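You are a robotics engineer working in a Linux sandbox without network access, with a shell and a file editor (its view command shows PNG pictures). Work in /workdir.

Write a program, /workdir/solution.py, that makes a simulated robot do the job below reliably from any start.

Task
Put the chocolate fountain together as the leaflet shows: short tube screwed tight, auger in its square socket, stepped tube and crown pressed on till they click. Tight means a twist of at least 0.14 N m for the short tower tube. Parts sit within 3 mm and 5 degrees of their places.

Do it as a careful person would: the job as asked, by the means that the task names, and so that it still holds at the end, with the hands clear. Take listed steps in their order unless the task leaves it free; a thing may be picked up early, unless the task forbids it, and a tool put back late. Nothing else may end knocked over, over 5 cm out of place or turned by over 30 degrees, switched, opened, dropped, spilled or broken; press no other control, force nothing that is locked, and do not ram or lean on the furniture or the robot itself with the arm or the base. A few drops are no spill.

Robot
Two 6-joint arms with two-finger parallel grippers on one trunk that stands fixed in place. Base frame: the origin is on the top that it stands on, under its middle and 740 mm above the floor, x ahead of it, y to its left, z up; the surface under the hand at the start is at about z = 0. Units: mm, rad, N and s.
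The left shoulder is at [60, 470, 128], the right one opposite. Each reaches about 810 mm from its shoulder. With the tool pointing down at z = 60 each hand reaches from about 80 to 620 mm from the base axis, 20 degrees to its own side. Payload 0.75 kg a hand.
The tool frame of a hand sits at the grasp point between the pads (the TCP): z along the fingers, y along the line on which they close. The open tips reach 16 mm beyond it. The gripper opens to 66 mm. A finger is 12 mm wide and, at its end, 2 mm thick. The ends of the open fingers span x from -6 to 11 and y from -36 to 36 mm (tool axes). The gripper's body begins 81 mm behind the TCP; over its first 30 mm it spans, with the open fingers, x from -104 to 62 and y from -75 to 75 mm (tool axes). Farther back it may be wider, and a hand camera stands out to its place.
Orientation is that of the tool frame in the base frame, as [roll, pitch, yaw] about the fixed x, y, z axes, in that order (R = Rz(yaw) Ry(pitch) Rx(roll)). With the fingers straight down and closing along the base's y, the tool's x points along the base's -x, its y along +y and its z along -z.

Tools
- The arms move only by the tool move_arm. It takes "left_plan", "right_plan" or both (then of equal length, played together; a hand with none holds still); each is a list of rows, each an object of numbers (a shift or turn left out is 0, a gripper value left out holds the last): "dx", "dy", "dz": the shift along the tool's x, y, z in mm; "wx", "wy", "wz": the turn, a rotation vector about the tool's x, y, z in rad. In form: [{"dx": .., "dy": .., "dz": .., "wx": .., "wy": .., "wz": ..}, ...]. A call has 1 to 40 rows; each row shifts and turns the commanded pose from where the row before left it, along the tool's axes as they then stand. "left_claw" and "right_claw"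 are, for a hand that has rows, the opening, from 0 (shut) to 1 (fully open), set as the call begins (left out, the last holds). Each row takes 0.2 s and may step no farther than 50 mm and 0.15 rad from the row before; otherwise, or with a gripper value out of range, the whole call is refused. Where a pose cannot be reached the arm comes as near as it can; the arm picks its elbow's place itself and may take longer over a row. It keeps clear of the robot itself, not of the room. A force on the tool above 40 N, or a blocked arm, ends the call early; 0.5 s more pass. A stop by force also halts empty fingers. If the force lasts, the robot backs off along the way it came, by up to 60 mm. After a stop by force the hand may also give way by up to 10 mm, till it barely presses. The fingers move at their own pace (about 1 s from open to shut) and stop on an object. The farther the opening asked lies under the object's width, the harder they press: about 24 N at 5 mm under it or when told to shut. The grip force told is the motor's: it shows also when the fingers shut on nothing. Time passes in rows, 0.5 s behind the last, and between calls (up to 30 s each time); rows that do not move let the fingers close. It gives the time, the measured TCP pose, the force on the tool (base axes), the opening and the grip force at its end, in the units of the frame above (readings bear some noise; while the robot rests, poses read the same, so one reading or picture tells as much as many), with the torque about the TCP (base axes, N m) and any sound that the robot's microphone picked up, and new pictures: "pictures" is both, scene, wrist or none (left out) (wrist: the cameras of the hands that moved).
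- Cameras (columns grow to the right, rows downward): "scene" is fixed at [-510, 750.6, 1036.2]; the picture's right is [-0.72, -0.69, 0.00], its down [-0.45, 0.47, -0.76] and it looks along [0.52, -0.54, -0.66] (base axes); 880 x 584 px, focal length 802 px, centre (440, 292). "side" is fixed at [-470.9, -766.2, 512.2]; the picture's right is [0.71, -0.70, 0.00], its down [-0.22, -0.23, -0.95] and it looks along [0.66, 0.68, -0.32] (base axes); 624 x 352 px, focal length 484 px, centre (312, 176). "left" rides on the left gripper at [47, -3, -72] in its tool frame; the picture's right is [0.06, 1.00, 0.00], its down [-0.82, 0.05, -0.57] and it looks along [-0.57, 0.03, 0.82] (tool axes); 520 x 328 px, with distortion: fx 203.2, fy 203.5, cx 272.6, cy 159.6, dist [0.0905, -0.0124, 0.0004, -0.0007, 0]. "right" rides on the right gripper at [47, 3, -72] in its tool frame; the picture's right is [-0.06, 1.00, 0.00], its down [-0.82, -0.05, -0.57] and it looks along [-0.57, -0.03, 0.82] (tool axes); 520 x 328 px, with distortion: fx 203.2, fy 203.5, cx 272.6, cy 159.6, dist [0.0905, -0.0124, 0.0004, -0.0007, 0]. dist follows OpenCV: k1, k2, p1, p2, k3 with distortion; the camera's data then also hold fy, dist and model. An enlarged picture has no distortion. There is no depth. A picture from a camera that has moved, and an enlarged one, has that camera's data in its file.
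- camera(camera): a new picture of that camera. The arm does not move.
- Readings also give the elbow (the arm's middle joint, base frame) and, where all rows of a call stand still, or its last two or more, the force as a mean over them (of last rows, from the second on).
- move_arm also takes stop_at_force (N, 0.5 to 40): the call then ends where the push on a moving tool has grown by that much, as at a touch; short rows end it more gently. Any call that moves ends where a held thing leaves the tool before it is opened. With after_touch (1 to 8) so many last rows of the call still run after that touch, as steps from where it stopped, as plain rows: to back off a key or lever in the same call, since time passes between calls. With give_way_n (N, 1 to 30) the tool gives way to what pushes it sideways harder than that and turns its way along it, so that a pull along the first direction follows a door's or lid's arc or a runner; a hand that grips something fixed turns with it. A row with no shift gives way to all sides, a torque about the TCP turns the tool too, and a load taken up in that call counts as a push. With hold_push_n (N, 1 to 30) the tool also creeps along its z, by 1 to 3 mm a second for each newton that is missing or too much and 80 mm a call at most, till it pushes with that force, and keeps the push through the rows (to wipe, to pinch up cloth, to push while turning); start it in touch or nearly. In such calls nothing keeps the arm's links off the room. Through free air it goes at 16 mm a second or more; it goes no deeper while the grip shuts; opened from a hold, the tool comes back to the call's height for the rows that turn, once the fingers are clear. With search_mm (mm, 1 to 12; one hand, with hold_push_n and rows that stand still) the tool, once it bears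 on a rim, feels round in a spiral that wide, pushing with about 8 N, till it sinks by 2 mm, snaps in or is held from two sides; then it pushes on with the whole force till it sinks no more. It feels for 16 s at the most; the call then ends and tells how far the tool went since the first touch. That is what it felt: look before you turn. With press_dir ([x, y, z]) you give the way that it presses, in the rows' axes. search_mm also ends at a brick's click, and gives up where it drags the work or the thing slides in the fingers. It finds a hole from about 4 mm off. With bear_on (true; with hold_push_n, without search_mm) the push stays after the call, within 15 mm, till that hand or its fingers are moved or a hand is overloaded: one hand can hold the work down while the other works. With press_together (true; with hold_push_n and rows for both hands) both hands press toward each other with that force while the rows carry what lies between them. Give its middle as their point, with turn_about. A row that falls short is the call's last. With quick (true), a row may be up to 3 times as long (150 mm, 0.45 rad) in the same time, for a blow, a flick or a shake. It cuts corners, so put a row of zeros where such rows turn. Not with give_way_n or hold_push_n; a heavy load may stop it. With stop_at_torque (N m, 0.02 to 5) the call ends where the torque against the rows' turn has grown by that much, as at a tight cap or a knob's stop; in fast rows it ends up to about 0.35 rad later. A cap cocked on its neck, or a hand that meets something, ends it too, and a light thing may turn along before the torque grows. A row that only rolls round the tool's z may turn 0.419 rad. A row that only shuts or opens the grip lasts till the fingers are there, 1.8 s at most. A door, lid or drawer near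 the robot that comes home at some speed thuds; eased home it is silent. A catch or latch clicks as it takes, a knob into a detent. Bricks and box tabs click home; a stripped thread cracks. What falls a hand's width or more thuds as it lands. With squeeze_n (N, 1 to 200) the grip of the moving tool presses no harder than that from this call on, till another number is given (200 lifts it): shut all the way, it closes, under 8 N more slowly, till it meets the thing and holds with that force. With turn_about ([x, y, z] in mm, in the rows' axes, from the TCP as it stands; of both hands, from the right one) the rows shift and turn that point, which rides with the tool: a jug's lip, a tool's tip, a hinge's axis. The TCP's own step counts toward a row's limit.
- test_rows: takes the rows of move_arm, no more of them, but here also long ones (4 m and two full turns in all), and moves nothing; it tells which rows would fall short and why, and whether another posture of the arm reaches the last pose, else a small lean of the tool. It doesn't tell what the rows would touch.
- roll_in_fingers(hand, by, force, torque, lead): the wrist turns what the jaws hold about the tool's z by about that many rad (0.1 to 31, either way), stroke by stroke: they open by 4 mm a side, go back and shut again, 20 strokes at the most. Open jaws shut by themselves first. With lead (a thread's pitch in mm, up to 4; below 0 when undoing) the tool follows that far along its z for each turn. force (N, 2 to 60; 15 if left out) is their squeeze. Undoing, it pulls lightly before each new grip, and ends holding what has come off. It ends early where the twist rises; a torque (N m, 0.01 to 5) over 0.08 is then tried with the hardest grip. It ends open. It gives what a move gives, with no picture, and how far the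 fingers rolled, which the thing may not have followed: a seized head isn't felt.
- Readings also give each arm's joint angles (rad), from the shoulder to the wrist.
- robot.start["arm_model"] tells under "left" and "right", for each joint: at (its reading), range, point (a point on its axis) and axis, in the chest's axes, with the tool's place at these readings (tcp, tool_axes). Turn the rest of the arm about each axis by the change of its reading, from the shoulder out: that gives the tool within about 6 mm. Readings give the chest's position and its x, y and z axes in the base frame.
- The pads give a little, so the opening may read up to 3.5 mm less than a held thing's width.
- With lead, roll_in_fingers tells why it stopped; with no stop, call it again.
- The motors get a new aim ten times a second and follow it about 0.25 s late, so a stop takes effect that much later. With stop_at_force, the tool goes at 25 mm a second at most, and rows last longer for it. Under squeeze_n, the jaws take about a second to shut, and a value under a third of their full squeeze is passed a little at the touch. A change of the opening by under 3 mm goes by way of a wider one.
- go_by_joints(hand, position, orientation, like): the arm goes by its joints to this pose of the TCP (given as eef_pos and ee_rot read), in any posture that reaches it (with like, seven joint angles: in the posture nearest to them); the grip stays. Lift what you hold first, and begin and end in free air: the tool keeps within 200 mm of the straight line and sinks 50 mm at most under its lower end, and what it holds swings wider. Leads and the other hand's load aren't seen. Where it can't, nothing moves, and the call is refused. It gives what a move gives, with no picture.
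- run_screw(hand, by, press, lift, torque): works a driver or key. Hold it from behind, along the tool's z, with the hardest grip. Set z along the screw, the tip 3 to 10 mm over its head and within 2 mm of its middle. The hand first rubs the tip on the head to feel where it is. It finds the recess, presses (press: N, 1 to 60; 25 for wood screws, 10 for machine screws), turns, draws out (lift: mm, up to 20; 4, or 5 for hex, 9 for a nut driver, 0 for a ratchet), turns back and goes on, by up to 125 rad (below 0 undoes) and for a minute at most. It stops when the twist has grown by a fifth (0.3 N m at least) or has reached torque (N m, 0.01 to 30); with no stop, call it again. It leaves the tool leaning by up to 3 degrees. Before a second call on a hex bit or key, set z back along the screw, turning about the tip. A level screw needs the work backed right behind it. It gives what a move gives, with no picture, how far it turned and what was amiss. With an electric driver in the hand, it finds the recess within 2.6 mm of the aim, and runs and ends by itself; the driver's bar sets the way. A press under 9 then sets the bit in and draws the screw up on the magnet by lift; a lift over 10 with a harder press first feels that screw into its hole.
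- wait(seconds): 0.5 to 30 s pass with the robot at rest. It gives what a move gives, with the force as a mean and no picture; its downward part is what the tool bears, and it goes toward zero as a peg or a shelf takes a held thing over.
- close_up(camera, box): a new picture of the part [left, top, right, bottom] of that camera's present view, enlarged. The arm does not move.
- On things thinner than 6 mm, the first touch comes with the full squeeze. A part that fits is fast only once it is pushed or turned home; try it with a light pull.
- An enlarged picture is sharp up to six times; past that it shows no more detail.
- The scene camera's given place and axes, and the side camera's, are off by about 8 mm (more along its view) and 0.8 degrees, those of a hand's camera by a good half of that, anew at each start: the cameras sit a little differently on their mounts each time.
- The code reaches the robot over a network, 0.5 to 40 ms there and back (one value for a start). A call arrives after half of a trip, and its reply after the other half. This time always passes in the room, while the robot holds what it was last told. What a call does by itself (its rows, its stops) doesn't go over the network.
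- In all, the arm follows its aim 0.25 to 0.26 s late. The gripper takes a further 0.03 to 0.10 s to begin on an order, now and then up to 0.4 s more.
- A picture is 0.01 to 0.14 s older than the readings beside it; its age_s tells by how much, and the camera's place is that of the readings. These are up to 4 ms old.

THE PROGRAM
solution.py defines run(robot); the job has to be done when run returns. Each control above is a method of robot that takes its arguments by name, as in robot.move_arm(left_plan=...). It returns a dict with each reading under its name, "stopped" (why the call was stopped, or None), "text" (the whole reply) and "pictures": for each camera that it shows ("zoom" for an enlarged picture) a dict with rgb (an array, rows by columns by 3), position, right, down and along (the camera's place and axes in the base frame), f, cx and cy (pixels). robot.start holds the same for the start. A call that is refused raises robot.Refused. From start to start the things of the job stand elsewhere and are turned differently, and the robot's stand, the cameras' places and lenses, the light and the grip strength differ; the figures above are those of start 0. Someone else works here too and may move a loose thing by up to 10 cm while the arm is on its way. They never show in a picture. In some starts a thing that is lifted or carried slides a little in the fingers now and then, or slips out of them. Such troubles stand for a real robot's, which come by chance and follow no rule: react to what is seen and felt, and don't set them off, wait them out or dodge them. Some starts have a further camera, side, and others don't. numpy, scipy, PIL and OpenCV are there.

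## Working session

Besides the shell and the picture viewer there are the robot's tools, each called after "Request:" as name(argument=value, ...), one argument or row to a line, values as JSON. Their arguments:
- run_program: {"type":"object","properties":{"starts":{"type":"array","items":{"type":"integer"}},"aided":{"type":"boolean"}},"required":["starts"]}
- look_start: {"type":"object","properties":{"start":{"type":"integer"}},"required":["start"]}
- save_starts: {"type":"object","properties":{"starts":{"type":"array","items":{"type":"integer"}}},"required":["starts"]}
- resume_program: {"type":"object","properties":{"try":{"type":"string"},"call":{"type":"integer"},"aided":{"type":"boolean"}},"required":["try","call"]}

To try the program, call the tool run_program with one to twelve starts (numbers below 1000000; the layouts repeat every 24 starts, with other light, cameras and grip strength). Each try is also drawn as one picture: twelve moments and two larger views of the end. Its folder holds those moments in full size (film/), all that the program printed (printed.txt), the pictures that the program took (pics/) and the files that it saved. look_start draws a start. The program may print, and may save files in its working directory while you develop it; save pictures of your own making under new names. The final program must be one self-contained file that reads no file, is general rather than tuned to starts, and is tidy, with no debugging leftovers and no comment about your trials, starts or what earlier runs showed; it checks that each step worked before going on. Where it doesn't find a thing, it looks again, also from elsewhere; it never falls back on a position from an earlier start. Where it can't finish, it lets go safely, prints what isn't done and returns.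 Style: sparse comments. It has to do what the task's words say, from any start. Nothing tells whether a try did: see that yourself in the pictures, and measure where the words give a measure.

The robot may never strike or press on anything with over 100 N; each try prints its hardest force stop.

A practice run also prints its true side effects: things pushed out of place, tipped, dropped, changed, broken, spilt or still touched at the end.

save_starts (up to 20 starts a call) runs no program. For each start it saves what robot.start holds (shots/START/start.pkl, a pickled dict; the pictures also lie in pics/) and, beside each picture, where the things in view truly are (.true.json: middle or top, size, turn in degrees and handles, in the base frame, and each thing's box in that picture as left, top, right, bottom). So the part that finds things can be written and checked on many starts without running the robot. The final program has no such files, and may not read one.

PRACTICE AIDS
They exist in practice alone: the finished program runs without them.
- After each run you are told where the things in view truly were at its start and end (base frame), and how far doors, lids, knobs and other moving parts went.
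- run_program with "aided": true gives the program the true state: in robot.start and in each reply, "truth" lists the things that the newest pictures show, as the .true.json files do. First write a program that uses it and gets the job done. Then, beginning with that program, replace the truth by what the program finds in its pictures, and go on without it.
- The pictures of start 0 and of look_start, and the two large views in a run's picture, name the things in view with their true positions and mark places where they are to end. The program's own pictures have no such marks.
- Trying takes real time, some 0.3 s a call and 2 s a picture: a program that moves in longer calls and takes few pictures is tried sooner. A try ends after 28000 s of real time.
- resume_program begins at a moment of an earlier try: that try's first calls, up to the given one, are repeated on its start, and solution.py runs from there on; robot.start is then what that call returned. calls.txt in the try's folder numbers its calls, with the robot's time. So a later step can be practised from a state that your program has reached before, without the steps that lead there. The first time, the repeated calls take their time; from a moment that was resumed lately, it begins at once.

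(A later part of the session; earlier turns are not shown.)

```bash
cd /workdir; grep -n "" runs/033_start43/log.txt | cut -c1-220 | tail -n 170
```

```text
355:  m327 t=637 right 10 -> [ 281.9 -469.3  375.7] err [ 1.7  0.7 -2.2] rot 1.0 F [-3.7, -3.4, -7.0] w 65.6 
356:SEEK auger [57.5 77.5 35. ] auger: [37.0, 50.0, 13.0] turn -37.0 tilt 90
357:  m328 t=643 left 13 -> [ 56.1 191.9 290.2] err [-1.3 -0.4 -2.8] rot 0.6 F [0.6, -1.4, 3.5] w 55.7 
358:  m330 t=646 left 11 -> [-53.  108.6 289.8] err [ 0.1  0.5 -3.2] rot 0.7 F [4.1, 10.4, -5.9] w 55.7 
359:  m332 t=651 left 19 -> [276.9 472.4 377.4] err [-2.9  2.4 -0.5] rot 0.9 F [4.2, -2.0, 8.6] w 55.7 
360:  m333 t=655 right 18 -> [ 60.1 -43.2 287. ] err [ 0.2 -1.  -6.2] rot 0.9 F [0.2, -12.6, -7.4] w 65.6 
361:   hyp [36. 51. 16.] 90 [(52, 0.51), (57, 0.54), (61, 0.6)]
362:   hyp [44. 60. 14.] 91 [(52, 0.47), (60, 0.51), (56, 0.54)]
363:   hyp [38. 51. 12.] 86 [(50, 0.48), (60, 0.52), (53, 0.54)]
364:   hyp [42. 57. 14.] 90 [(53, 0.47), (60, 0.51), (55, 0.51)]
365:   hyp [40. 51. 10.] 90 [(50, 0.48), (59, 0.53), (60, 0.57)]
366:   hyp [41. 54. 13.] 90 [(50, 0.48), (59, 0.53), (58, 0.59)]
367:   hyp [53. 70. 12.] 90 [(51, 0.46), (57, 0.47), (54, 0.52)]
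368:   hyp [31. 41. 13.] 90 [(46, 0.5), (56, 0.54), (54, 0.56)]
369:ENDS 12.000000000000002 [[6, 3, 5], [5, 7, 5]] auger: [37.0, 50.0, 13.0] turn -37.0 tilt 90
370:  m335 t=690 right 18 -> [ 278.8 -473.2  376. ] err [-1.4 -3.  -1.9] rot 1.1 F [4.8, 1.5, 6.4] w 65.6 
371:  m336 t=693 left 14 -> [ 43.8 160.9 226.5] err [ 1.5 -0.8 -1. ] rot 0.4 F [0.3, -1.4, 4.5] w 55.7 
372:  m338 t=696 left 11 -> [146.2  76.5 224.2] err [ 1.7  0.3 -3.3] rot 0.7 F [-3.3, 10.8, -5.2] w 55.7 
373:  m340 t=702 left 23 -> [278.8 473.5 379. ] err [-1.   3.5  1.1] rot 0.9 F [5.0, -1.2, 5.1] w 55.7 
374:  m341 t=707 right 18 -> [ 87.1 -52.  222.9] err [-1.1 -0.9 -4.4] rot 0.8 F [-1.1, -11.3, -4.1] w 65.6 
375:   hyp [41. 56. 14.] 90 [(92, 0.56), (81, 0.52), (84, 0.58)]
376:   hyp [53. 71. 13.] 90 [(88, 0.5), (86, 0.49), (78, 0.51)]
377:   hyp [45. 61. 14.] 90 [(87, 0.52), (84, 0.51), (84, 0.55)]
378:   hyp [39. 52. 13.] 89 [(86, 0.53), (84, 0.52), (87, 0.56)]
379:   hyp [47. 63. 14.] 90 [(84, 0.48), (84, 0.48), (78, 0.5)]
380:   hyp [37. 52. 13.] 91 [(86, 0.56), (85, 0.56), (87, 0.61)]
381:   hyp [53. 73. 12.] 91 [(88, 0.49), (84, 0.48), (77, 0.49)]
382:   hyp [47. 65. 12.] 89 [(89, 0.49), (84, 0.47), (80, 0.49)]
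383:   hyp [46. 62. 13.] 92 [(90, 0.51), (82, 0.49), (82, 0.53)]
384:   hyp [40. 55. 14.] 90 [(90, 0.53), (78, 0.48), (78, 0.52)]
385:   hyp [42. 59. 13.] 90 [(90, 0.54), (80, 0.51), (84, 0.57)]
386:   hyp [34. 48. 13.] 90 [(90, 0.51), (85, 0.49), (81, 0.59)]
387:   hyp [44. 62. 13.] 90 [(87, 0.49), (82, 0.47), (81, 0.52)]
388:   hyp [54. 75. 13.] 90 [(89, 0.49), (85, 0.48), (77, 0.49)]
389:   hyp [36. 52. 13.] 90 [(87, 0.54), (75, 0.5), (76, 0.54)]
390:ENDS 0.0 [[8, 11, 8], [8, 11, 8]] auger: [37.0, 50.0, 13.0] turn -37.0 tilt 90
391:===== auger left 90 59.99999999999999 False [-0.36 -0.35 -0.86]
392:  m343 t=741 right 18 -> [ 278.  -474.1  378.6] err [-2.2 -4.1  0.6] rot 0.8 F [4.9, 1.1, 6.6] w 65.6 
393:    > 344 move_arm {'left_claw': 0.8484848484848485}  w 55.7 65.6
394:  m344 t=746 left 23 -> [37.8 49.7 68. ] err [ 1.2  0.6 -2.8] rot 0.8 F [0.8, -1.9, 4.2] w 55.7 
395:  look 345 left auger d=198 q=0.37 n=391 moved [-0.01  0.15  0.67] 0.3deg chi 0 | true [37.0, 50.0, 13.0] tilt 90 off [0.7 2.2 0.3]
396:  m346 t=748 left 1 -> [36.9 49.8 60.5] err [0.7 1.1 2.3] rot 0.5 F [0.5, -1.6, 4.2] w 55.7 
397:  m347 t=749 left 1 -> [37.7 50.  59. ] err [1.6 1.2 0.8] rot 0.4 F [1.2, -2.5, 3.8] w 55.7 
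398:    > 348 move_arm {} left hand out of reach, approached as far as the arm can: row 1 (row 1: the arm would meet the robot's body; short by 10.0 mm and 0.0 rad) w 55.7 65.6
399:  m348 t=750 left 3 -> [37.7 50.1 58.9] err [ 1.6  1.3 30.5] rot 0.4 F [1.5, -2.9, 3.0] w 55.7 
400:    > 349 move_arm {} left hand out of reach, approached as far as the arm can: row 3 (row 3: the arm would meet the robot's body; short by 8.0 mm and 0.0 rad) w 55.7 65.6
401:  m349 t=751 left 3 -> [37.6 50.1 60.8] err [ 1.4  1.3 38.4] rot 0.5 F [0.0, -1.3, 4.4] w 55.7 
402:    > 350 move_arm {} left hand out of reach, approached as far as the arm can: row 2 (row 2: the arm would meet the robot's body; short by 3.0 mm and 0.0 rad) w 55.7 65.6
403:  m350 t=752 left 3 -> [36.8 50.4 57.9] err [ 0.6  1.6 35.5] rot 0.3 F [-1.0, -1.1, 4.6] w 55.7 
404:    > 351 move_arm {} left hand out of reach, approached as far as the arm can: row 2 (row 2: the arm would meet the robot's body; short by 6.0 mm and 0.0 rad) w 55.7 65.6
405:  m351 t=753 left 3 -> [38.7 51.1 56.6] err [ 2.5  2.4 34.2] rot 1.0 F [0.9, -1.6, 4.2] w 55.7 
406:  look 352 left auger d=195 q=0.40 n=375 moved [-0.34  0.11 -0.26] 0.1deg chi 0 | true [37.0, 50.0, 13.0] tilt 90 off [0.5 2.5 0.3]
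407:    > 353 move_arm {} left hand out of reach, approached as far as the arm can: row 2 (row 2: the arm would meet the robot's body; short by 6.0 mm and 0.0 rad) w 55.7 65.6
408:  m353 t=755 left 3 -> [38.5 51.7 56.3] err [ 2.5  2.6 33.8] rot 1.1 F [0.2, -2.9, 3.7] w 55.7 
409:    > 354 move_arm {} left hand out of reach, approached as far as the arm can: row 2 (row 2: the arm would meet the robot's body; short by 6.0 mm and 0.0 rad) w 55.7 65.6
410:  m354 t=756 left 3 -> [38.4 52.6 55.3] err [ 2.4  3.6 32.9] rot 1.1 F [-0.1, -3.5, 2.7] w 55.7 
411:    > 355 move_arm {'left_claw': 0.0}  w 0.0 65.6
412:    > 356 move_arm {'left_claw': 0.8484848484848485}  w 56.3 65.6
413:  m357 t=762 left 4 -> [ 41.   54.9 119.3] err [ 2.1  2.3 17. ] rot 0.7 F [1.0, -0.1, -6.7] w 56.3 
414:TROUBLE Moved('auger') auger: [37.0, 50.0, 13.0] turn -37.0 tilt 90 base: [300.0, 0.0, 52.0] turn -90.0 tilt 0
415:CHECKPOINT 357 recover auger
416:  m358 t=767 left 21 -> [276.2 473.4 398.6] err [-3.6  3.4 20.7] rot 0.6 F [0.8, -1.2, -6.0] w 56.3 
417:  m359 t=770 right 8 -> [ 195.6 -294.6  269.4] err [0.5 2.2 2.7] rot 0.4 F [4.9, 2.4, 5.0] w 65.6 
418:  look 360 right stand d=373 q=0.48 n=247 moved [ 0.27 -1.59  0.85] 0.2deg chi 4 | true [256.0, -214.0, 11.0] tilt 0 off [ 3.9  5.1 -1. ]
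419:  look 361 right auger d=369 q=0.06 n=360 moved [ 0.46  0.36 -0.16] 3.0deg of [0.04, 0.05, 0.05, 0.06] REJECTED | true [37.0, 50.0, 13.0] tilt 90 off [ 222.9 -258.6   87.4]
420:  m362 t=776 right 8 -> [ 282.5 -469.5  374.3] err [ 2.4  0.5 -3.3] rot 0.6 F [-5.1, 1.3, -8.3] w 65.6 
421:  m365 t=780 left 13 -> [ 66.7 162.5 323.2] err [-0.  -1.1  1.1] rot 0.5 F [0.5, 7.7, -6.8] w 56.3 
422:  m367 t=783 left 9 -> [174.8 392.1 323.7] err [0.1 3.2 1.6] rot 1.0 F [2.2, -4.2, 5.1] w 56.3 
423:  m369 t=787 left 14 -> [130.3 462.1 323.1] err [-1.3 -1.5  1. ] rot 0.5 F [1.6, 2.7, 5.7] w 56.3 
424:  m371 t=790 left 10 -> [284.2 469.5 372.5] err [ 4.4 -0.5 -5.4] rot 1.5 F [-3.7, 1.6, -7.8] w 56.3 
425:  m372 t=793 right 13 -> [  69.1 -167.4  318.9] err [-0.2  1.1 -4.1] rot 0.6 F [0.9, -3.7, -3.8] w 65.6 
426:  m374 t=796 right 11 -> [ 395.9 -199.9  323.3] err [-1.  -0.2  0.4] rot 0.5 F [-13.1, -10.8, -12.4] w 65.6 
427:  m376 t=799 right 8 -> [ 366.5 -419.3  321.9] err [ 3.1  0.8 -1.1] rot 0.2 F [8.8, 2.5, 7.6] w 65.6 
428:  m378 t=801 right 6 -> [ 171.3 -397.1  325.8] err [-0.9 -3.4  2.9] rot 1.2 F [3.1, 0.0, 5.2] w 65.6 
429:  m380 t=804 right 8 -> [  62.4 -539.6  323.5] err [-0.7  2.1  0.5] rot 0.8 F [2.6, -0.9, 2.6] w 65.6 
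430:  m382 t=806 right 10 -> [ 282.  -467.8  372.3] err [ 1.8  2.1 -5.6] rot 1.2 F [-4.2, -1.9, -7.3] w 65.6 
431:SEEK auger [50.  72.5 35. ] auger: [37.0, 50.0, 13.0] turn -37.0 tilt 90
432:  m383 t=813 left 13 -> [ 47.8 185.8 290.8] err [-4.3 -1.6 -2.3] rot 0.5 F [1.8, -1.4, 4.7] w 56.3 
433:  m385 t=816 left 11 -> [-61.1 104.5 289.3] err [-0.9 -0.7 -3.8] rot 0.7 F [5.9, 9.7, -7.7] w 56.3 
434:  m387 t=821 left 20 -> [282.3 471.8 378.4] err [2.5 1.8 0.5] rot 1.0 F [4.0, -2.2, 6.0] w 56.3 
435:  m388 t=825 right 18 -> [ 52.3 -47.4 287.2] err [-1.8 -0.2 -6.1] rot 0.8 F [0.3, -13.3, -7.7] w 65.6 
436:   hyp [47. 65. 16.] 89 [(58, 0.48), (60, 0.48), (49, 0.51)]
437:   hyp [38. 52. 12.] 87 [(57, 0.51), (61, 0.53), (51, 0.55)]
438:   hyp [45. 61. 13.] 92 [(57, 0.49), (62, 0.52), (53, 0.56)]
439:   hyp [36. 53. 20.] 97 [(50, 0.48), (58, 0.54), (51, 0.6)]
440:   hyp [41. 56. 14.] 90 [(56, 0.51), (60, 0.53), (52, 0.6)]
441:   hyp [38. 53. 14.] 89 [(55, 0.5), (59, 0.52), (53, 0.57)]
442:   hyp [49. 63. 10.] 90 [(55, 0.47), (56, 0.48), (51, 0.51)]
443:   hyp [43. 62. 17.] 89 [(57, 0.49), (55, 0.49), (54, 0.57)]
444:   hyp [42. 67. 26.] 98 [(46, 0.42), (52, 0.46), (45, 0.5)]
445:ENDS -188.0 [[-2, -5, 3], [7, 5, 6]] auger: [37.0, 50.0, 13.0] turn -37.0 tilt 90
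446:  m390 t=860 right 18 -> [ 278.5 -473.8  380.3] err [-1.8 -3.9  2.3] rot 0.8 F [4.7, 1.6, 7.7] w 65.6 
447:  m391 t=863 left 14 -> [ 44.  162.2 220.4] err [ 0.5 -0.7 -5.2] rot 0.5 F [0.6, -1.0, 4.1] w 56.3 
448:  m393 t=866 left 11 -> [147.9  78.7 223.3] err [ 2.1  0.9 -2.3] rot 0.3 F [-4.2, 11.1, -5.7] w 56.3 
449:  m395 t=872 left 23 -> [278.5 472.8 381.6] err [-1.3  2.8  3.7] rot 0.5 F [3.3, -2.0, 5.1] w 56.3 
450:  m396 t=876 right 18 -> [ 87.6 -50.7 219.1] err [-1.7 -0.6 -6.4] rot 0.6 F [-0.9, -5.1, -1.5] w 65.6 
451:   hyp [49. 67. 15.] 90 [(88, 0.51), (90, 0.5), (73, 0.49)]
452:   hyp [41. 55. 13.] 91 [(86, 0.55), (86, 0.54), (79, 0.55)]
453:   hyp [37. 52. 16.] 90 [(83, 0.56), (80, 0.54), (74, 0.54)]
454:   hyp [39. 52. 13.] 89 [(82, 0.52), (89, 0.54), (81, 0.53)]
455:   hyp [47. 64. 14.] 89 [(82, 0.47), (85, 0.48), (71, 0.48)]
456:   hyp [54. 74. 13.] 91 [(86, 0.48), (89, 0.49), (71, 0.47)]
457:   hyp [47. 66. 12.] 89 [(89, 0.49), (88, 0.48), (73, 0.46)]
458:   hyp [38. 52. 13.] 91 [(82, 0.55), (87, 0.56), (81, 0.56)]
459:   hyp [46. 63. 13.] 91 [(87, 0.5), (86, 0.5), (78, 0.51)]
460:   hyp [40. 55. 14.] 90 [(87, 0.52), (84, 0.51), (73, 0.49)]
461:   hyp [42. 60. 11.] 90 [(87, 0.53), (84, 0.52), (77, 0.53)]
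462:   hyp [40. 59. 10.] 90 [(87, 0.52), (87, 0.51), (73, 0.49)]
463:   hyp [32. 48. 10.] 91 [(83, 0.48), (83, 0.48), (73, 0.53)]
464:   hyp [48. 69. 10.] 90 [(86, 0.49), (86, 0.48), (72, 0.47)]
465:   hyp [54. 77. 10.] 90 [(85, 0.48), (87, 0.49), (69, 0.47)]
466:ENDS 28.0 [[36, 8, 29], [34, 4, 35]] auger: [37.0, 50.0, 13.0] turn -37.0 tilt 90
467:===== auger left 90 119.99999999999999 False [-0.23 -0.46 -0.86]
468:  m398 t=911 right 18 -> [ 280.6 -470.6  380.4] err [ 0.2 -0.6  2.3] rot 0.7 F [5.3, 1.4, 7.0] w 65.6 
469:    > 399 move_arm {'left_claw': 0.8484848484848485}  w 56.3 65.6
470:  m399 t=917 left 25 -> [44.9 58.7 67.9] err [ 3.2 -0.4 -2. ] rot 0.7 F [0.0, -0.4, 3.6] w 56.3 
471:  look 400 left auger d=96 q=0.41 n=380 moved [-0.26  0.17 -0.03] 0.3deg chi 0 | true [37.0, 50.0, 13.0] tilt 90 off [0.4 2.3 0.2]
472:  m401 t=918 left 1 -> [41.3 61.2 56.2] err [-0.2  1.9 -2.3] rot 0.7 F [0.5, -1.3, 4.9] w 56.3 
473:  m402 t=919 left 1 -> [40.5 60.1 57.9] err [-1.   0.8 -0.6] rot 0.5 F [-0.1, -2.3, -6.0] w 56.3 
474:  m403 t=920 left 2 -> [39.9 60.4 27.7] err [-1.5  1.  -0.6] rot 0.4 F [0.2, -1.3, 4.2] w 56.3 
475:  m404 t=921 left 1 -> [40.1 60.5 22.2] err [-1.4  1.2 -0.1] rot 0.5 F [0.5, 5.9, 9.2] w 56.6 
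476:  m405 t=922 left 1 -> [40.7 59.2 22.8] err [-0.7 -0.1  0.5] rot 0.4 F [-1.1, -0.7, 0.2] w 56.3 
477:  look 406 left auger d=50 q=0.45 n=290 moved [-0.24  0.67 -0.25] 0.4deg chi 0 | true [37.0, 50.0, 13.0] tilt 90 off [0.2 2.3 0.3]
478:    > 407 move_arm {'left_claw': 0.0}  w 23.4 65.6
479:    > 408 move_arm {} left hand out of reach, approached as far as the arm can: row 1 (row 1: the arm would meet the robot's body; short by 10.0 mm and 0.017 rad) w 23.4 65.6
480:  m408 t=926 left 4 -> [41.8 61.1 23.8] err [  0.1   2.1 -46.8] rot 0.6 F [-0.1, -3.6, -4.3] w 23.4 
481:  look 409 left auger* d=49 q=0.41 n=276 moved [ 0.23 -0.23  0.22] 0.0deg chi 0 | true [37.0, 52.0, 14.0] tilt 90 off [0.4 2.4 0.2]
482:HAND OVER [ 1.47 -0.15  2.04 -0.91  1.22  0.64] 45.00000000000001 52.60520380403649
483:TROUBLE Trouble('the left arm has no clear way') auger: [37.0, 52.0, 14.0] turn -38.0 tilt 90 base: [300.0, 0.0, 52.0] turn -90.0 tilt 0
484:CHECKPOINT 409 recover auger
485:    > 410 move_arm {'left_claw': 0.0}  w 23.4 65.6
486:HAND OVER [ 1.06 -0.01  1.55  0.37  1.1  -2.13] 59.99999999999999 45.663263949209544
487:    > 411 move_arm {} left hand out of reach, approached as far as the arm can: row 1 (row 1: the arm would meet the robot's body; short by 26.0 mm and 0.087 rad) w 23.4 65.6
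488:  m411 t=946 left 21 -> [41.8 59.1 26.9] err [-186.     6.9 -244.8] rot 53.5 F [-0.1, -2.9, -2.5] w 23.4 
489:  look 412 left auger* d=49 q=0.39 n=276 moved [-0.04 -0.02  0.01] 0.1deg chi 0 | true [38.0, 51.0, 17.0] tilt 90 off [-0.5  1.2  0.4]
490:TROUBLE Trouble('the right arm has no clear way') auger: [38.0, 51.0, 17.0] turn -37.0 tilt 90 base: [300.0, 0.0, 52.0] turn -90.0 tilt 0
491:CHECKPOINT 412 recover auger
492:    > 413 move_arm {'left_claw': 0.0}  w 23.4 65.6
493:HAND OVER [ 0.93 -0.29  1.67 -0.23  0.75 -0.84] 45.0 53.59057551448409
494:TROUBLE Trouble('the left arm has no clear way') auger: [38.0, 50.0, 17.0] turn -37.0 tilt 90 base: [300.0, 0.0, 52.0] turn -90.0 tilt 0
495:CHECKPOINT 413 recover auger
496:    > 414 move_arm {'left_claw': 0.0}  w 23.4 65.6
497:HAND OVER [ 1.24  0.19  1.39 -0.07  1.02 -1.03] 59.99999999999999 31.954694013648265
498:TROUBLE Trouble('the left arm has no clear way') auger: [38.0, 50.0, 18.0] turn -36.0 tilt 90 base: [300.0, 0.0, 52.0] turn -90.0 tilt 0
499:Traceback (most recent call last):
500:  File "solution.py", line 2172, in run
501:    try: job.run(); print('ALL DONE', job.cell.snaps)
502:         ~~~~~~~^^
503:  File "solution.py", line 2041, in run
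504:    self.mount(step)
505:    ~~~~~~~~~~^^^^^^
506:  File "solution.py", line 2164, in mount
507:    self.cell.arms['left'].call(STILL); checkpoint(self, 'before ' + step.name); _mount(self, step)
508:                                                                                 ~~~~~~^^^^^^^^^^^^
509:  File "solution.py", line 2036, in mount
510:    raise troubles[-1]
511:  File "solution.py", line 2027, in mount
512:    self.hand_over(step)
513:    ~~~~~~~~~~~~~~^^^^^^
514:  File "solution.py", line 1703, in hand_over
515:    cell.travel(giver, q)
516:    ~~~~~~~~~~~^^^^^^^^^^
517:  File "solution.py", line 976, in travel
518:    raise Trouble(f'the {arm.hand} arm has no clear way')
519:<run_path>.Trouble: the left arm has no clear way
520:
521:    > 415 move_arm {'right_claw': 1.0}  w 23.4 65.6
522:left dq [-0.37  0.42 -0.51  0.05  2.04  0.07] dp [3.04 3.89 0.25] cam [ 50.55  -1.72 -75.34] [-0.11  0.12 -0.11]
523:right dq [-0.43  0.1  -0.22  2.62 -0.58 -2.18] dp [1.97 0.55 0.36] cam [ 45.77   4.1  -74.52] [-0.1  -0.04  0.31]
524:cpu 709.075074733 unknowns 834
```

```bash
cd /workdir/dev; sed -n 280,372p i_task.py
```

```text
        arm.settle(*aim(0), 1.2, 3)
        seen = self.spot(arm, step.name)
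        if seen:
            arm.settle(*aim(0), 2, 2)
            arm.jaws(0)
        if not seen or abs(arm.width - grip.width) > 9:
            arm.jaws(grip.opening)
            arm.shift(away, touch=True)
            raise Moved(step.name)
        f, self.plan = self.frame(step.name), plan
        cell.place(step.name, f.p, f.R, [1, 1, 1, .02, .02, .02], arm.hand,
                   shape=TUMBLED[step.name] if plan.put is None else None)

    def take(self, step):
        plan, base = self.choose(step), self.frame('base')
        log('=====', step.name, plan.arm.hand, plan.grip.height, np.degrees(np.arccos(-plan.grip.R[2, 2])), plan.put is not None, (self.frame(step.name).R @ plan.grip.R)[:, 2])
        arm, skin = plan.arm, self.skin(step.name)
        self.cell.park(self.cell.other(arm))
        self.grasp(step, plan, self.approach(step, plan.grip))
        lift, at = self.lift(step, plan.grip), self.frame(step.name).at(step.height)
        if self.threaded(step) and plan.put is not None:
            arm.slide(*self.upright(base.at(at[2] + 6), step.height, arm.pose()[1]), 5, touch=True)
        elif skin[:, 2].min() < 60 and self.radius(skin).min() < 108:
            arm.shift(6 * UP + unit((at - base.p) * [1, 1, 0]) * (112 - self.radius(skin).min()), touch=True)
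        arm.shift(lift * UP)
        self.track(step)

    def hand_over(self, step):
        cell, (giver, grip, _) = self.cell, self.plan
        taker, (p, R) = cell.other(giver), self.model.local(giver.held)
        cell.park(taker)
        meeting = self.meeting(step, Plan(giver, grip._replace(p=-p @ R, R=R.T), None), self.takers(taker, step))
        if not meeting:
            raise Hidden(f'the {step.name} cannot be handed over')
        _, plan, q = meeting
        log('HAND OVER', q, np.degrees(np.arccos(-plan.grip.R[2, 2])), hands_gap(grip._replace(p=-p @ R, R=R.T), plan.grip))
        cell.travel(giver, q)
        self.track(step)
        self.grasp(step, plan, -55 * (self.frame(step.name).R @ plan.grip.R)[:, 2])
        giver.jaws(grip.opening)
        giver.shift(-60 * giver.pose()[1][:, 2], touch=True)
        self.track(step)
        cell.park(giver)

    def upright(self, point, low, nominal):
        """The tool's pose near nominal that holds the part upright, with its height low at the point."""
        body = self.plan.arm.held
        p, R = self.model.local(body)
        axes = turn(swing(nominal @ R[:, 2], UP)) @ nominal
        if not body.shape.round:
            axes = turn(UP * wrap(rotvec(self.frame('base').R @ (axes @ R).T)[2], np.pi / 2)) @ axes
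        return point - axes @ (p + low * R[:, 2]), axes

    def withdraw(self, arm):
        """Draws an open hand that is at the tower back from it, in the plane between its fingers."""
        p, R, _ = arm.pose()
        if self.radius(p) < 40 and p[2] < self.top() + 25:
            arm.shift(15 * UP + 70 * unit(np.cross(UP, R[:, 1])) - 20 * R[:, 2], touch=True)

    def unthread(self, step):
        """Lifts the held part off the tower, if it is on it."""
        foot = self.frame(step.name).p
        if self.radius(foot) < 30:
            self.plan.arm.shift(UP * max(self.top() + 15 - foot[2], 1), touch=True)

    def set_down(self, step):
        """Lowers the held part onto the table, where it is or else on a free spot, and lets go of it."""
        def spots():
            p, R, _ = arm.pose()
            yield p * [1, 1, 0], R, 4
            cell.park(cell.other(arm))
            for x, y, az, pitch in product((300, 220, 380), (240, 320, 160, 400), (0, .7, -.7), (0, .5)):
                spot = np.array([x, y * np.sign(arm.chain.shoulder[1]), 0])
                R = attitude(arm.chain.bearing(spot) + az, pitch)
                if step.name != 'auger' and load[2][2, 2] < -0.4:
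                    R = turn(swing(R @ load[2][:, 2], UP)) @ R
                yield spot, R, 30

        cell, (arm, grip, _) = self.cell, self.plan
        load, solids = (SHAPES[step.name], *self.model.local(arm.held)), cell.solids([arm.held])
        skin = np.vstack([shape.skin @ R.T + p for shape, p, R in [load, *hand_solids(np.zeros(3), EYE, grip.opening)]])
        for k, (spot, R, margin) in enumerate(spots()):
            p = spot - (skin @ R.T)[:, 2].min() * UP
            q = arm.posture(p + 90 * UP, R) if k else arm.q
            down = q is not None and arm.straight(p - 5 * UP, R, 5, q)
            if down and all(cell.clearance(arm, q, solids, grip.opening, load, -99) > margin for q in down[::-2]):
                path = cell.route(arm, q)
                if path:
                    cell.follow(arm, path)
                    arm.drive(down[:2], touch=True)
                    arm.drive(down[1:], touch=True, stop_at_force=12)
                    del self.parts[step.name]
                    arm.jaws(grip.opening)
```

```bash
cd /workdir; grep -n "" runs/033_start43/log.txt | cut -c1-230 | sed -n 225,335p
```

```text
225:   twist 0.41 0.1
226:  m216 t=430 right 1 -> [301.2   5.5 125.2] err [-0.  -0.1  0.2] rot 0.9 F [2.6, 3.4, -0.1] w 49.0 
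227:   twist 0.35 0.1
228:  m217 t=431 right 1 -> [301.3   5.5 125.2] err [ 0.1 -0.1  0. ] rot 0.6 F [7.1, 14.4, 3.0] w 48.6 
229:   twist 0.2 0.1
230:  m218 t=432 right 1 -> [302.    5.2 125.3] err [ 0.6 -0.3  0.1] rot 0.8 F [3.2, 4.1, -0.5] w 48.6 
231:   twist 0.27 0.1
232:  m219 t=433 right 1 -> [302.4   5.  125.2] err [ 0.4 -0.2  0. ] rot 0.7 F [2.6, 2.7, -0.2] w 48.3 
233:   twist 0.3 0.1
234:  m220 t=434 right 1 -> [302.8   4.7 125.1] err [ 0.5 -0.3 -0. ] rot 0.7 F [2.6, 4.3, -0.5] w 48.0 
235:   twist 0.31 0.1
236:  m221 t=435 right 1 -> [302.6   4.9 125.1] err [-0.2  0.2  0.1] rot 0.9 F [3.4, 3.7, 0.8] w 48.0 
237:   twist 0.34 0.1
238:  m222 t=436 right 1 -> [302.6   4.8 125.1] err [-0. -0.  0.] rot 0.9 F [2.6, 2.8, 0.5] w 48.0 
239:   twist 0.39 0.1
240:  m223 t=436 right 1 -> [302.6   4.8 125.1] err [0.  0.  0.1] rot 1.0 F [3.3, 3.2, 0.6] w 48.0 
241:   twist 0.39 0.1
242:  m224 t=437 right 1 -> [302.5   4.7 125. ] err [-0.1 -0.1 -0. ] rot 0.9 F [3.3, 4.6, 0.2] w 48.0 
243:   twist 0.39 0.1
244:    > 225 move_arm {'right_claw': 1.0}  w 65.9 65.9
245:    > 226 move_arm {'right_claw': 1.0}  w 65.9 65.9
246:  m227 t=444 right 11 -> [302.6   3.3 125.4] err [ 0.  -1.4  0.2] rot 1.0 F [-4.2, -9.0, -4.0] w 65.9 
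247:  m228 t=446 right 6 -> [271.7 -59.1 160.9] err [-2.3  1.4  0.5] rot 0.3 F [5.9, 14.0, 2.1] w 65.9 
248:  look 229 right base d=263 q=0.67 n=264 moved [ 0.34 -0.58  0.02] 0.2deg chi 0 | true [300.0, 0.0, 52.0] tilt 0 off [ 1.8  5.4 -0. ]
249:  look left short tube: not in view
250:  look 230 right short tube d=196 q=0.59 n=737 moved [-0.1   0.06  0.69] 0.1deg chi 0 | true [300.0, 0.0, 116.0] tilt 0 off [ 1.9  5.5 -0.4]
251:MEASURE short tube [0.07 0.1  0.18] [-0.02  0.04  0.  ] 0 short tube: [300.0, 0.0, 116.0] turn -52.0 tilt 0 base: [300.0, 0.0, 52.0] turn -90.0 tilt 0
252:CHECKPOINT 231 before auger
253:===== auger right 180 35.0 True [ 0.24  0.52 -0.82]
254:    > 232 move_arm {'right_claw': 0.6287878787878788}  w 65.9 41.9
255:  m232 t=454 right 5 -> [ 256.3 -213.5  245.1] err [-3.4 -2.5  4.7] rot 1.2 F [3.0, 6.5, 5.0] w 41.9 
256:  look 233 right auger d=287 q=0.55 n=148 moved [-0.01 -0.14 -0.62] 0.1deg chi 0 | true [257.0, -214.0, 101.0] tilt 0 off [ 3.7  5.6 -0. ]
257:  m234 t=456 right 2 -> [ 259.6 -211.2  226.1] err [ 0.2  0.  -2.7] rot 0.5 F [-0.2, -1.2, 1.5] w 41.9 
258:  m235 t=457 right 1 -> [ 260.1 -213.2  229.1] err [ 0.6 -2.   0.4] rot 0.4 F [0.8, -0.6, -5.8] w 41.9 
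259:  m236 t=458 right 2 -> [ 260.6 -211.1  200.4] err [1.1 0.2 0.3] rot 0.4 F [0.1, 0.9, 5.4] w 41.9 
260:  m237 t=459 right 1 -> [ 260.9 -211.   193.6] err [ 1.4  0.2 -0.5] rot 0.3 F [-0.2, -0.9, 3.7] w 41.9 
261:  m238 t=460 right 1 -> [ 259.7 -211.7  195.2] err [ 0.3 -0.4  1.1] rot 0.1 F [4.7, 2.4, -0.1] w 41.9 
262:  m239 t=461 right 1 -> [ 260.  -210.7  193.4] err [ 0.5  0.5 -0.7] rot 0.3 F [0.4, -2.2, 1.9] w 41.9 
263:  look 240 right auger d=238 q=0.50 n=314 moved [-0.35 -0.33  0.32] 0.1deg chi 2 | true [257.0, -214.0, 101.0] tilt 0 off [ 3.8  5.7 -0.2]
264:    > 241 move_arm {'right_claw': 0.0}  w 65.9 10.6
265:  m242 t=465 right 4 -> [ 258.8 -210.7  238.8] err [-0.5 -1.2 -1. ] rot 0.2 F [0.6, -0.5, -6.8] w 10.6 
266:  look 243 right auger* d=238 q=0.44 n=266 moved [ 0.83  6.7  -1.1 ] 0.4deg chi 0 | true [257.0, -214.0, 133.0] tilt 0 off [ 3.2  5.3 20. ]
267:  m244 t=469 right 11 -> [ 278.2 -470.6  377.9] err [-1.9 -0.6  0. ] rot 0.4 F [0.0, 1.4, -7.1] w 10.6 
268:  m245 t=473 left 17 -> [309.5   9.7 194.2] err [ -3.   -4.  -10.6] rot 1.1 F [-9.8, 14.7, -6.1] w 65.9 
269:  look 246 left base d=284 q=0.70 n=333 moved [ 0.49 -0.29 -0.3 ] 0.0deg chi 0 | true [300.0, 0.0, 52.0] tilt 0 off [ 1.1  5.7 -0. ]
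270:  look 247 left base d=283 q=0.40 n=112 moved [ 0.49 -0.37 -0.32] 0.0deg of [0.39, 0.4, 0.06, 0.39] chi 0 | true [300.0, 0.0, 52.0] tilt 0 off [ 1.1  5.7 -0. ]
271:  look 248 left base d=283 q=0.69 n=388 moved [-0.02  0.52  0.25] 0.1deg chi 2 | true [300.0, 0.0, 52.0] tilt 0 off [ 1.   5.7 -0. ]
272:  m249 t=480 left 18 -> [239.9 124.1 189.7] err [0.2 2.6 3. ] rot 0.2 F [5.5, -7.2, 0.6] w 65.9 
273:  look 250 left base d=305 q=0.68 n=468 moved [ 0.79 -0.06  0.56] 0.1deg chi 0 | true [300.0, 0.0, 52.0] tilt 0 off [ 2.1  5.5 -0. ]
274:  m251 t=485 right 17 -> [306.5   9.7 342.4] err [ 5.4  5.9 -7.5] rot 1.3 F [-5.8, -13.2, -11.0] w 10.6 
275:  look 252 right auger* d=232 q=0.36 n=253 moved [ -8.41  -6.29 -20.55] 7.6deg chi 0 | true [300.0, -11.0, 238.0] tilt 11 off [ 4.9 10.5 18.7]
276:  look 253 left base d=305 q=0.69 n=469 moved [0.45 0.22 0.14] 0.1deg chi 0 | true [300.0, 0.0, 52.0] tilt 0 off [2.5 5.6 0. ]
277:  m254 t=488 right 2 -> [300.8   4.2 342.4] err [-0.7  1.4 -2.9] rot 0.5 F [6.3, 13.3, 7.9] w 10.6 
278:  look 255 right auger* d=225 q=0.28 n=239 moved [  0.94  -4.1  -18.51] 5.8deg REJECTED | true [292.0, -11.0, 239.0] tilt 10 off [10.  17.4 17.1]
279:  look 256 right auger* d=225 q=0.35 n=185 moved [  1.15  -2.93 -26.64] 8.8deg chi 0 | true [292.0, -11.0, 239.0] tilt 10 off [ 3.9  7.1 19.4]
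280:  look 257 left auger* d=242 q=0.45 n=481 moved [-0.55 -0.31 -0.19] 0.6deg chi 2 | true [292.0, -11.0, 239.0] tilt 10 off [ 3.7  7.4 19. ]
281:  look 258 left short tube d=259 q=0.53 n=725 moved [-0.31 -0.06 -0.04] 0.0deg chi 0 | true [300.0, 0.0, 116.0] tilt 0 off [ 2.3  5.2 -0.3]
282:  look right short tube: not in view
283:  m259 t=492 right 3 -> [300.2  -0.9 338.8] err [-0.1 -1.9  0.9] rot 0.4 F [6.4, 10.8, 5.7] w 10.6 
284:  m260 t=494 right 6 -> [299.5  -1.4 326.8] err [-0.6 -1.   1.3] rot 0.2 F [6.3, 11.0, 5.0] w 10.6 
285:gate Gate(part='short tube', high=75, low=0, tight=False) 0 [ 0.02 -1.16  5.24] -> [-0.58 -1.09 -6.71]
286:  m261 t=496 right 3 -> [299.2   0.3 287.2] err [-1.1 -0.9  2.8] rot 0.3 F [1.2, 1.3, 4.6] w 10.6 
287:  look 262 right auger* d=213 q=0.27 n=249 moved [  2.74  -0.37 -23.77] 6.8deg REJECTED | true [285.0, -20.0, 186.0] tilt 16 off [16.2 24.7 16.7]
288:  look 263 right auger* d=213 q=0.30 n=185 moved [  5.37  -1.7  -21.25] 6.9deg REJECTED | true [285.0, -20.0, 186.0] tilt 16 off [16.2 24.7 16.7]
289:  look 264 left auger* d=246 q=0.41 n=356 moved [-40.96   7.47  19.07] 16.0deg chi 0 | true [284.0, -20.0, 185.0] tilt 16 off [ 6.3  9.2 19.4]
290:  look 265 left auger* d=266 q=0.42 n=428 moved [ 0.06 -0.2   0.4 ] 0.2deg chi 1 | true [284.0, -20.0, 185.0] tilt 16 off [ 6.4  9.2 19.2]
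291:  look 266 left base d=306 q=0.66 n=457 moved [-0.12 -0.08 -0.07] 0.0deg chi 1 | true [300.0, 0.0, 52.0] tilt 0 off [ 2.5  5.3 -0. ]
292:  look right base: not in view
293:TROUBLE Trouble('the right arm does not reach [298.  -3. 278.]') auger: [284.0, -20.0, 185.0] turn -86.0 tilt 16 base: [300.0, 0.0, 52.0] turn -90.0 tilt 0
294:CHECKPOINT 266 recover auger
295:    > 267 move_arm {'right_claw': 0.0}  w 65.9 10.6
296:  m268 t=505 right 17 -> [ 280.  -471.2  375.3] err [-0.2 -1.2 -2.6] rot 1.4 F [-0.5, 1.3, -5.8] w 10.6 
297:  m269 t=509 left 18 -> [317.3  11.8 200.9] err [ 4.2 -1.6 -4.2] rot 0.5 F [-6.1, 8.4, -3.1] w 65.9 
298:  look 270 left base d=290 q=0.68 n=344 moved [ 0.47 -0.66 -0.17] 0.0deg chi 0 | true [300.0, 0.0, 52.0] tilt 0 off [ 1.7  5.2 -0. ]
299:  look 271 left base d=290 q=0.54 n=112 moved [ 0.08 -0.06  0.16] 0.0deg of [0.54, 0.54, 0.07, 0.54] chi 0 | true [300.0, 0.0, 52.0] tilt 0 off [ 1.7  5.2 -0. ]
300:  look 272 left base d=290 q=0.67 n=394 moved [ 0.27 -0.01 -0.02] 0.0deg chi 0 | true [300.0, 0.0, 52.0] tilt 0 off [ 1.7  5.2 -0. ]
301:TROUBLE Awry('the auger is held awry') auger: [205.0, -474.0, 302.0] turn -137.0 tilt 49 base: [300.0, 0.0, 52.0] turn -90.0 tilt 0
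302:CHECKPOINT 272 recover auger
303:    > 273 move_arm {'right_claw': 0.0}  w 65.9 10.6
304:  m274 t=518 left 17 -> [277.8 471.5 379.1] err [-2.   1.5  1.3] rot 0.9 F [4.7, -2.1, 5.8] w 65.9 
305:HAND OVER [ 0.96  0.42  1.18 -0.19  0.68  1.7 ] 110.0 31.528579707799878
306:  m275 t=532 right 20 -> [438.1  37.1 228.8] err [ -2.6   1.5 -13.9] rot 1.9 F [-7.6, -12.8, -3.2] w 10.6 
307:  look 276 right auger* d=192 q=0.38 n=260 moved [ 0.77  1.67 -0.85] 0.6deg chi 0 | true [391.0, 116.0, 190.0] tilt 71 off [ 10.9 -11.5   7.4]
308:    > 277 move_arm {'left_claw': 0.8484848484848485}  w 56.0 10.6
309:  m277 t=536 left 11 -> [386.4 144.2 244.4] err [-0.  -1.4 -2.3] rot 0.8 F [-0.1, -0.6, 4.3] w 56.0 
310:  look 278 left auger* d=112 q=0.55 n=455 moved [ 3.05 -3.41  0.79] 1.5deg chi 0 | true [392.0, 116.0, 191.0] tilt 71 off [10.9 -9.3  5. ]
311:  m279 t=538 left 1 -> [389.9 141.8 235.9] err [-0.1  1.  -0.1] rot 0.5 F [-0.7, -1.8, 4.6] w 56.0 
312:  m280 t=539 left 3 -> [398.2 120.3 205.6] err [ 0.1  1.3 -1.8] rot 0.5 F [-6.6, 5.3, -2.5] w 56.0 
313:  m281 t=540 left 1 -> [399.7 116.9 201.1] err [ 0.3  1.4 -1.8] rot 0.5 F [-5.0, 5.6, -0.2] w 56.0 
314:  m282 t=541 left 1 -> [398.1 115.2 202.2] err [-1.4 -0.3 -0.7] rot 0.4 F [-4.6, 2.4, -3.4] w 56.0 
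315:  m283 t=542 left 1 -> [398.3 115.3 202.3] err [-1.2 -0.2 -0.6] rot 0.4 F [-4.2, 2.9, -3.2] w 56.0 
316:  look 284 left auger* d=64 q=0.50 n=416 moved [-0.2   0.38  0.  ] 0.2deg chi 0 | true [392.0, 117.0, 191.0] tilt 71 off [11.  -9.9  5.9]
317:    > 285 move_arm {'left_claw': 0.0}  w 24.0 10.6
318:    > 286 move_arm {'right_claw': 0.6287878787878788}  w 24.0 41.6
319:  m287 t=549 right 4 -> [410.4   1.4 265.3] err [ 1.3 -3.2 -3.9] rot 0.2 F [9.1, 11.2, 3.3] w 41.6 
320:  look 288 left auger* d=64 q=0.48 n=392 moved [ 1.79 -0.3   0.5 ] 0.6deg chi 0 | true [394.0, 117.0, 191.0] tilt 70 off [10.2 -9.5  6.4]
321:  m289 t=554 right 18 -> [ 276.8 -475.4  375.8] err [-3.3 -5.5 -2.1] rot 1.6 F [4.6, 3.0, 5.8] w 41.6 
322:HAND OVER [ 1.07  0.32  1.11  0.54  1.52 -1.51] 35.0 44.41508768065776
323:  m290 t=566 left 13 -> [204.7   8.  263.2] err [-2.   1.1 -2.7] rot 0.5 F [-7.1, 12.1, -6.2] w 24.0 
324:  look 291 left auger* d=64 q=0.47 n=399 moved [-0.34 -0.19  0.09] 0.4deg chi 0 | true [212.0, 9.0, 252.0] tilt 79 off [-13.9  -6.1   4.2]
325:    > 292 move_arm {'right_claw': 0.6287878787878788}  w 23.7 41.6
326:  m292 t=574 right 29 -> [ 91.4 -67.  312. ] err [ 0.8  0.6 -5.4] rot 0.7 F [2.8, -7.8, -5.0] w 41.6 
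327:  look 293 right auger* d=288 q=0.36 n=269 moved [-0.28 -1.35 -0.44] 0.8deg chi 0 | true [212.0, 8.0, 253.0] tilt 79 off [-13.5  -4.3   3.4]
328:  m294 t=576 right 1 -> [ 96.6 -60.1 308.1] err [-0.4  1.1  0. ] rot 0.4 F [-1.2, 1.8, 5.3] w 41.6 
329:  m295 t=578 right 3 -> [117.  -46.4 282.1] err [-0.3 -0.2  0.6] rot 0.2 F [-1.1, 1.2, 5.0] w 41.6 
330:  m296 t=579 right 1 -> [120. -44. 278.] err [-0.6 -0.3  0.8] rot 0.2 F [-0.3, 0.9, 4.6] w 41.6 
331:  look 297 right auger* d=240 q=0.41 n=265 moved [-0.58  0.24 -0.3 ] 0.2deg chi 0 | true [212.0, 8.0, 253.0] tilt 79 off [-14.   -4.6   4. ]
332:    > 298 move_arm {'right_claw': 0.0}  w 23.7 10.2
333:    > 299 move_arm {'left_claw': 0.8484848484848485} heard: thud, thud | stopped in row 1 (right hand): the held thing left the tool; the commanded pose is now the measured one w 55.7 0.0
334:   HEARD 'thud, thud'
335:  m300 t=585 left 5 -> [227.9  32.2 316.5] err [0.6 2.9 1.7] rot 0.5 F [-7.8, 12.1, -9.4] w 55.7 
```

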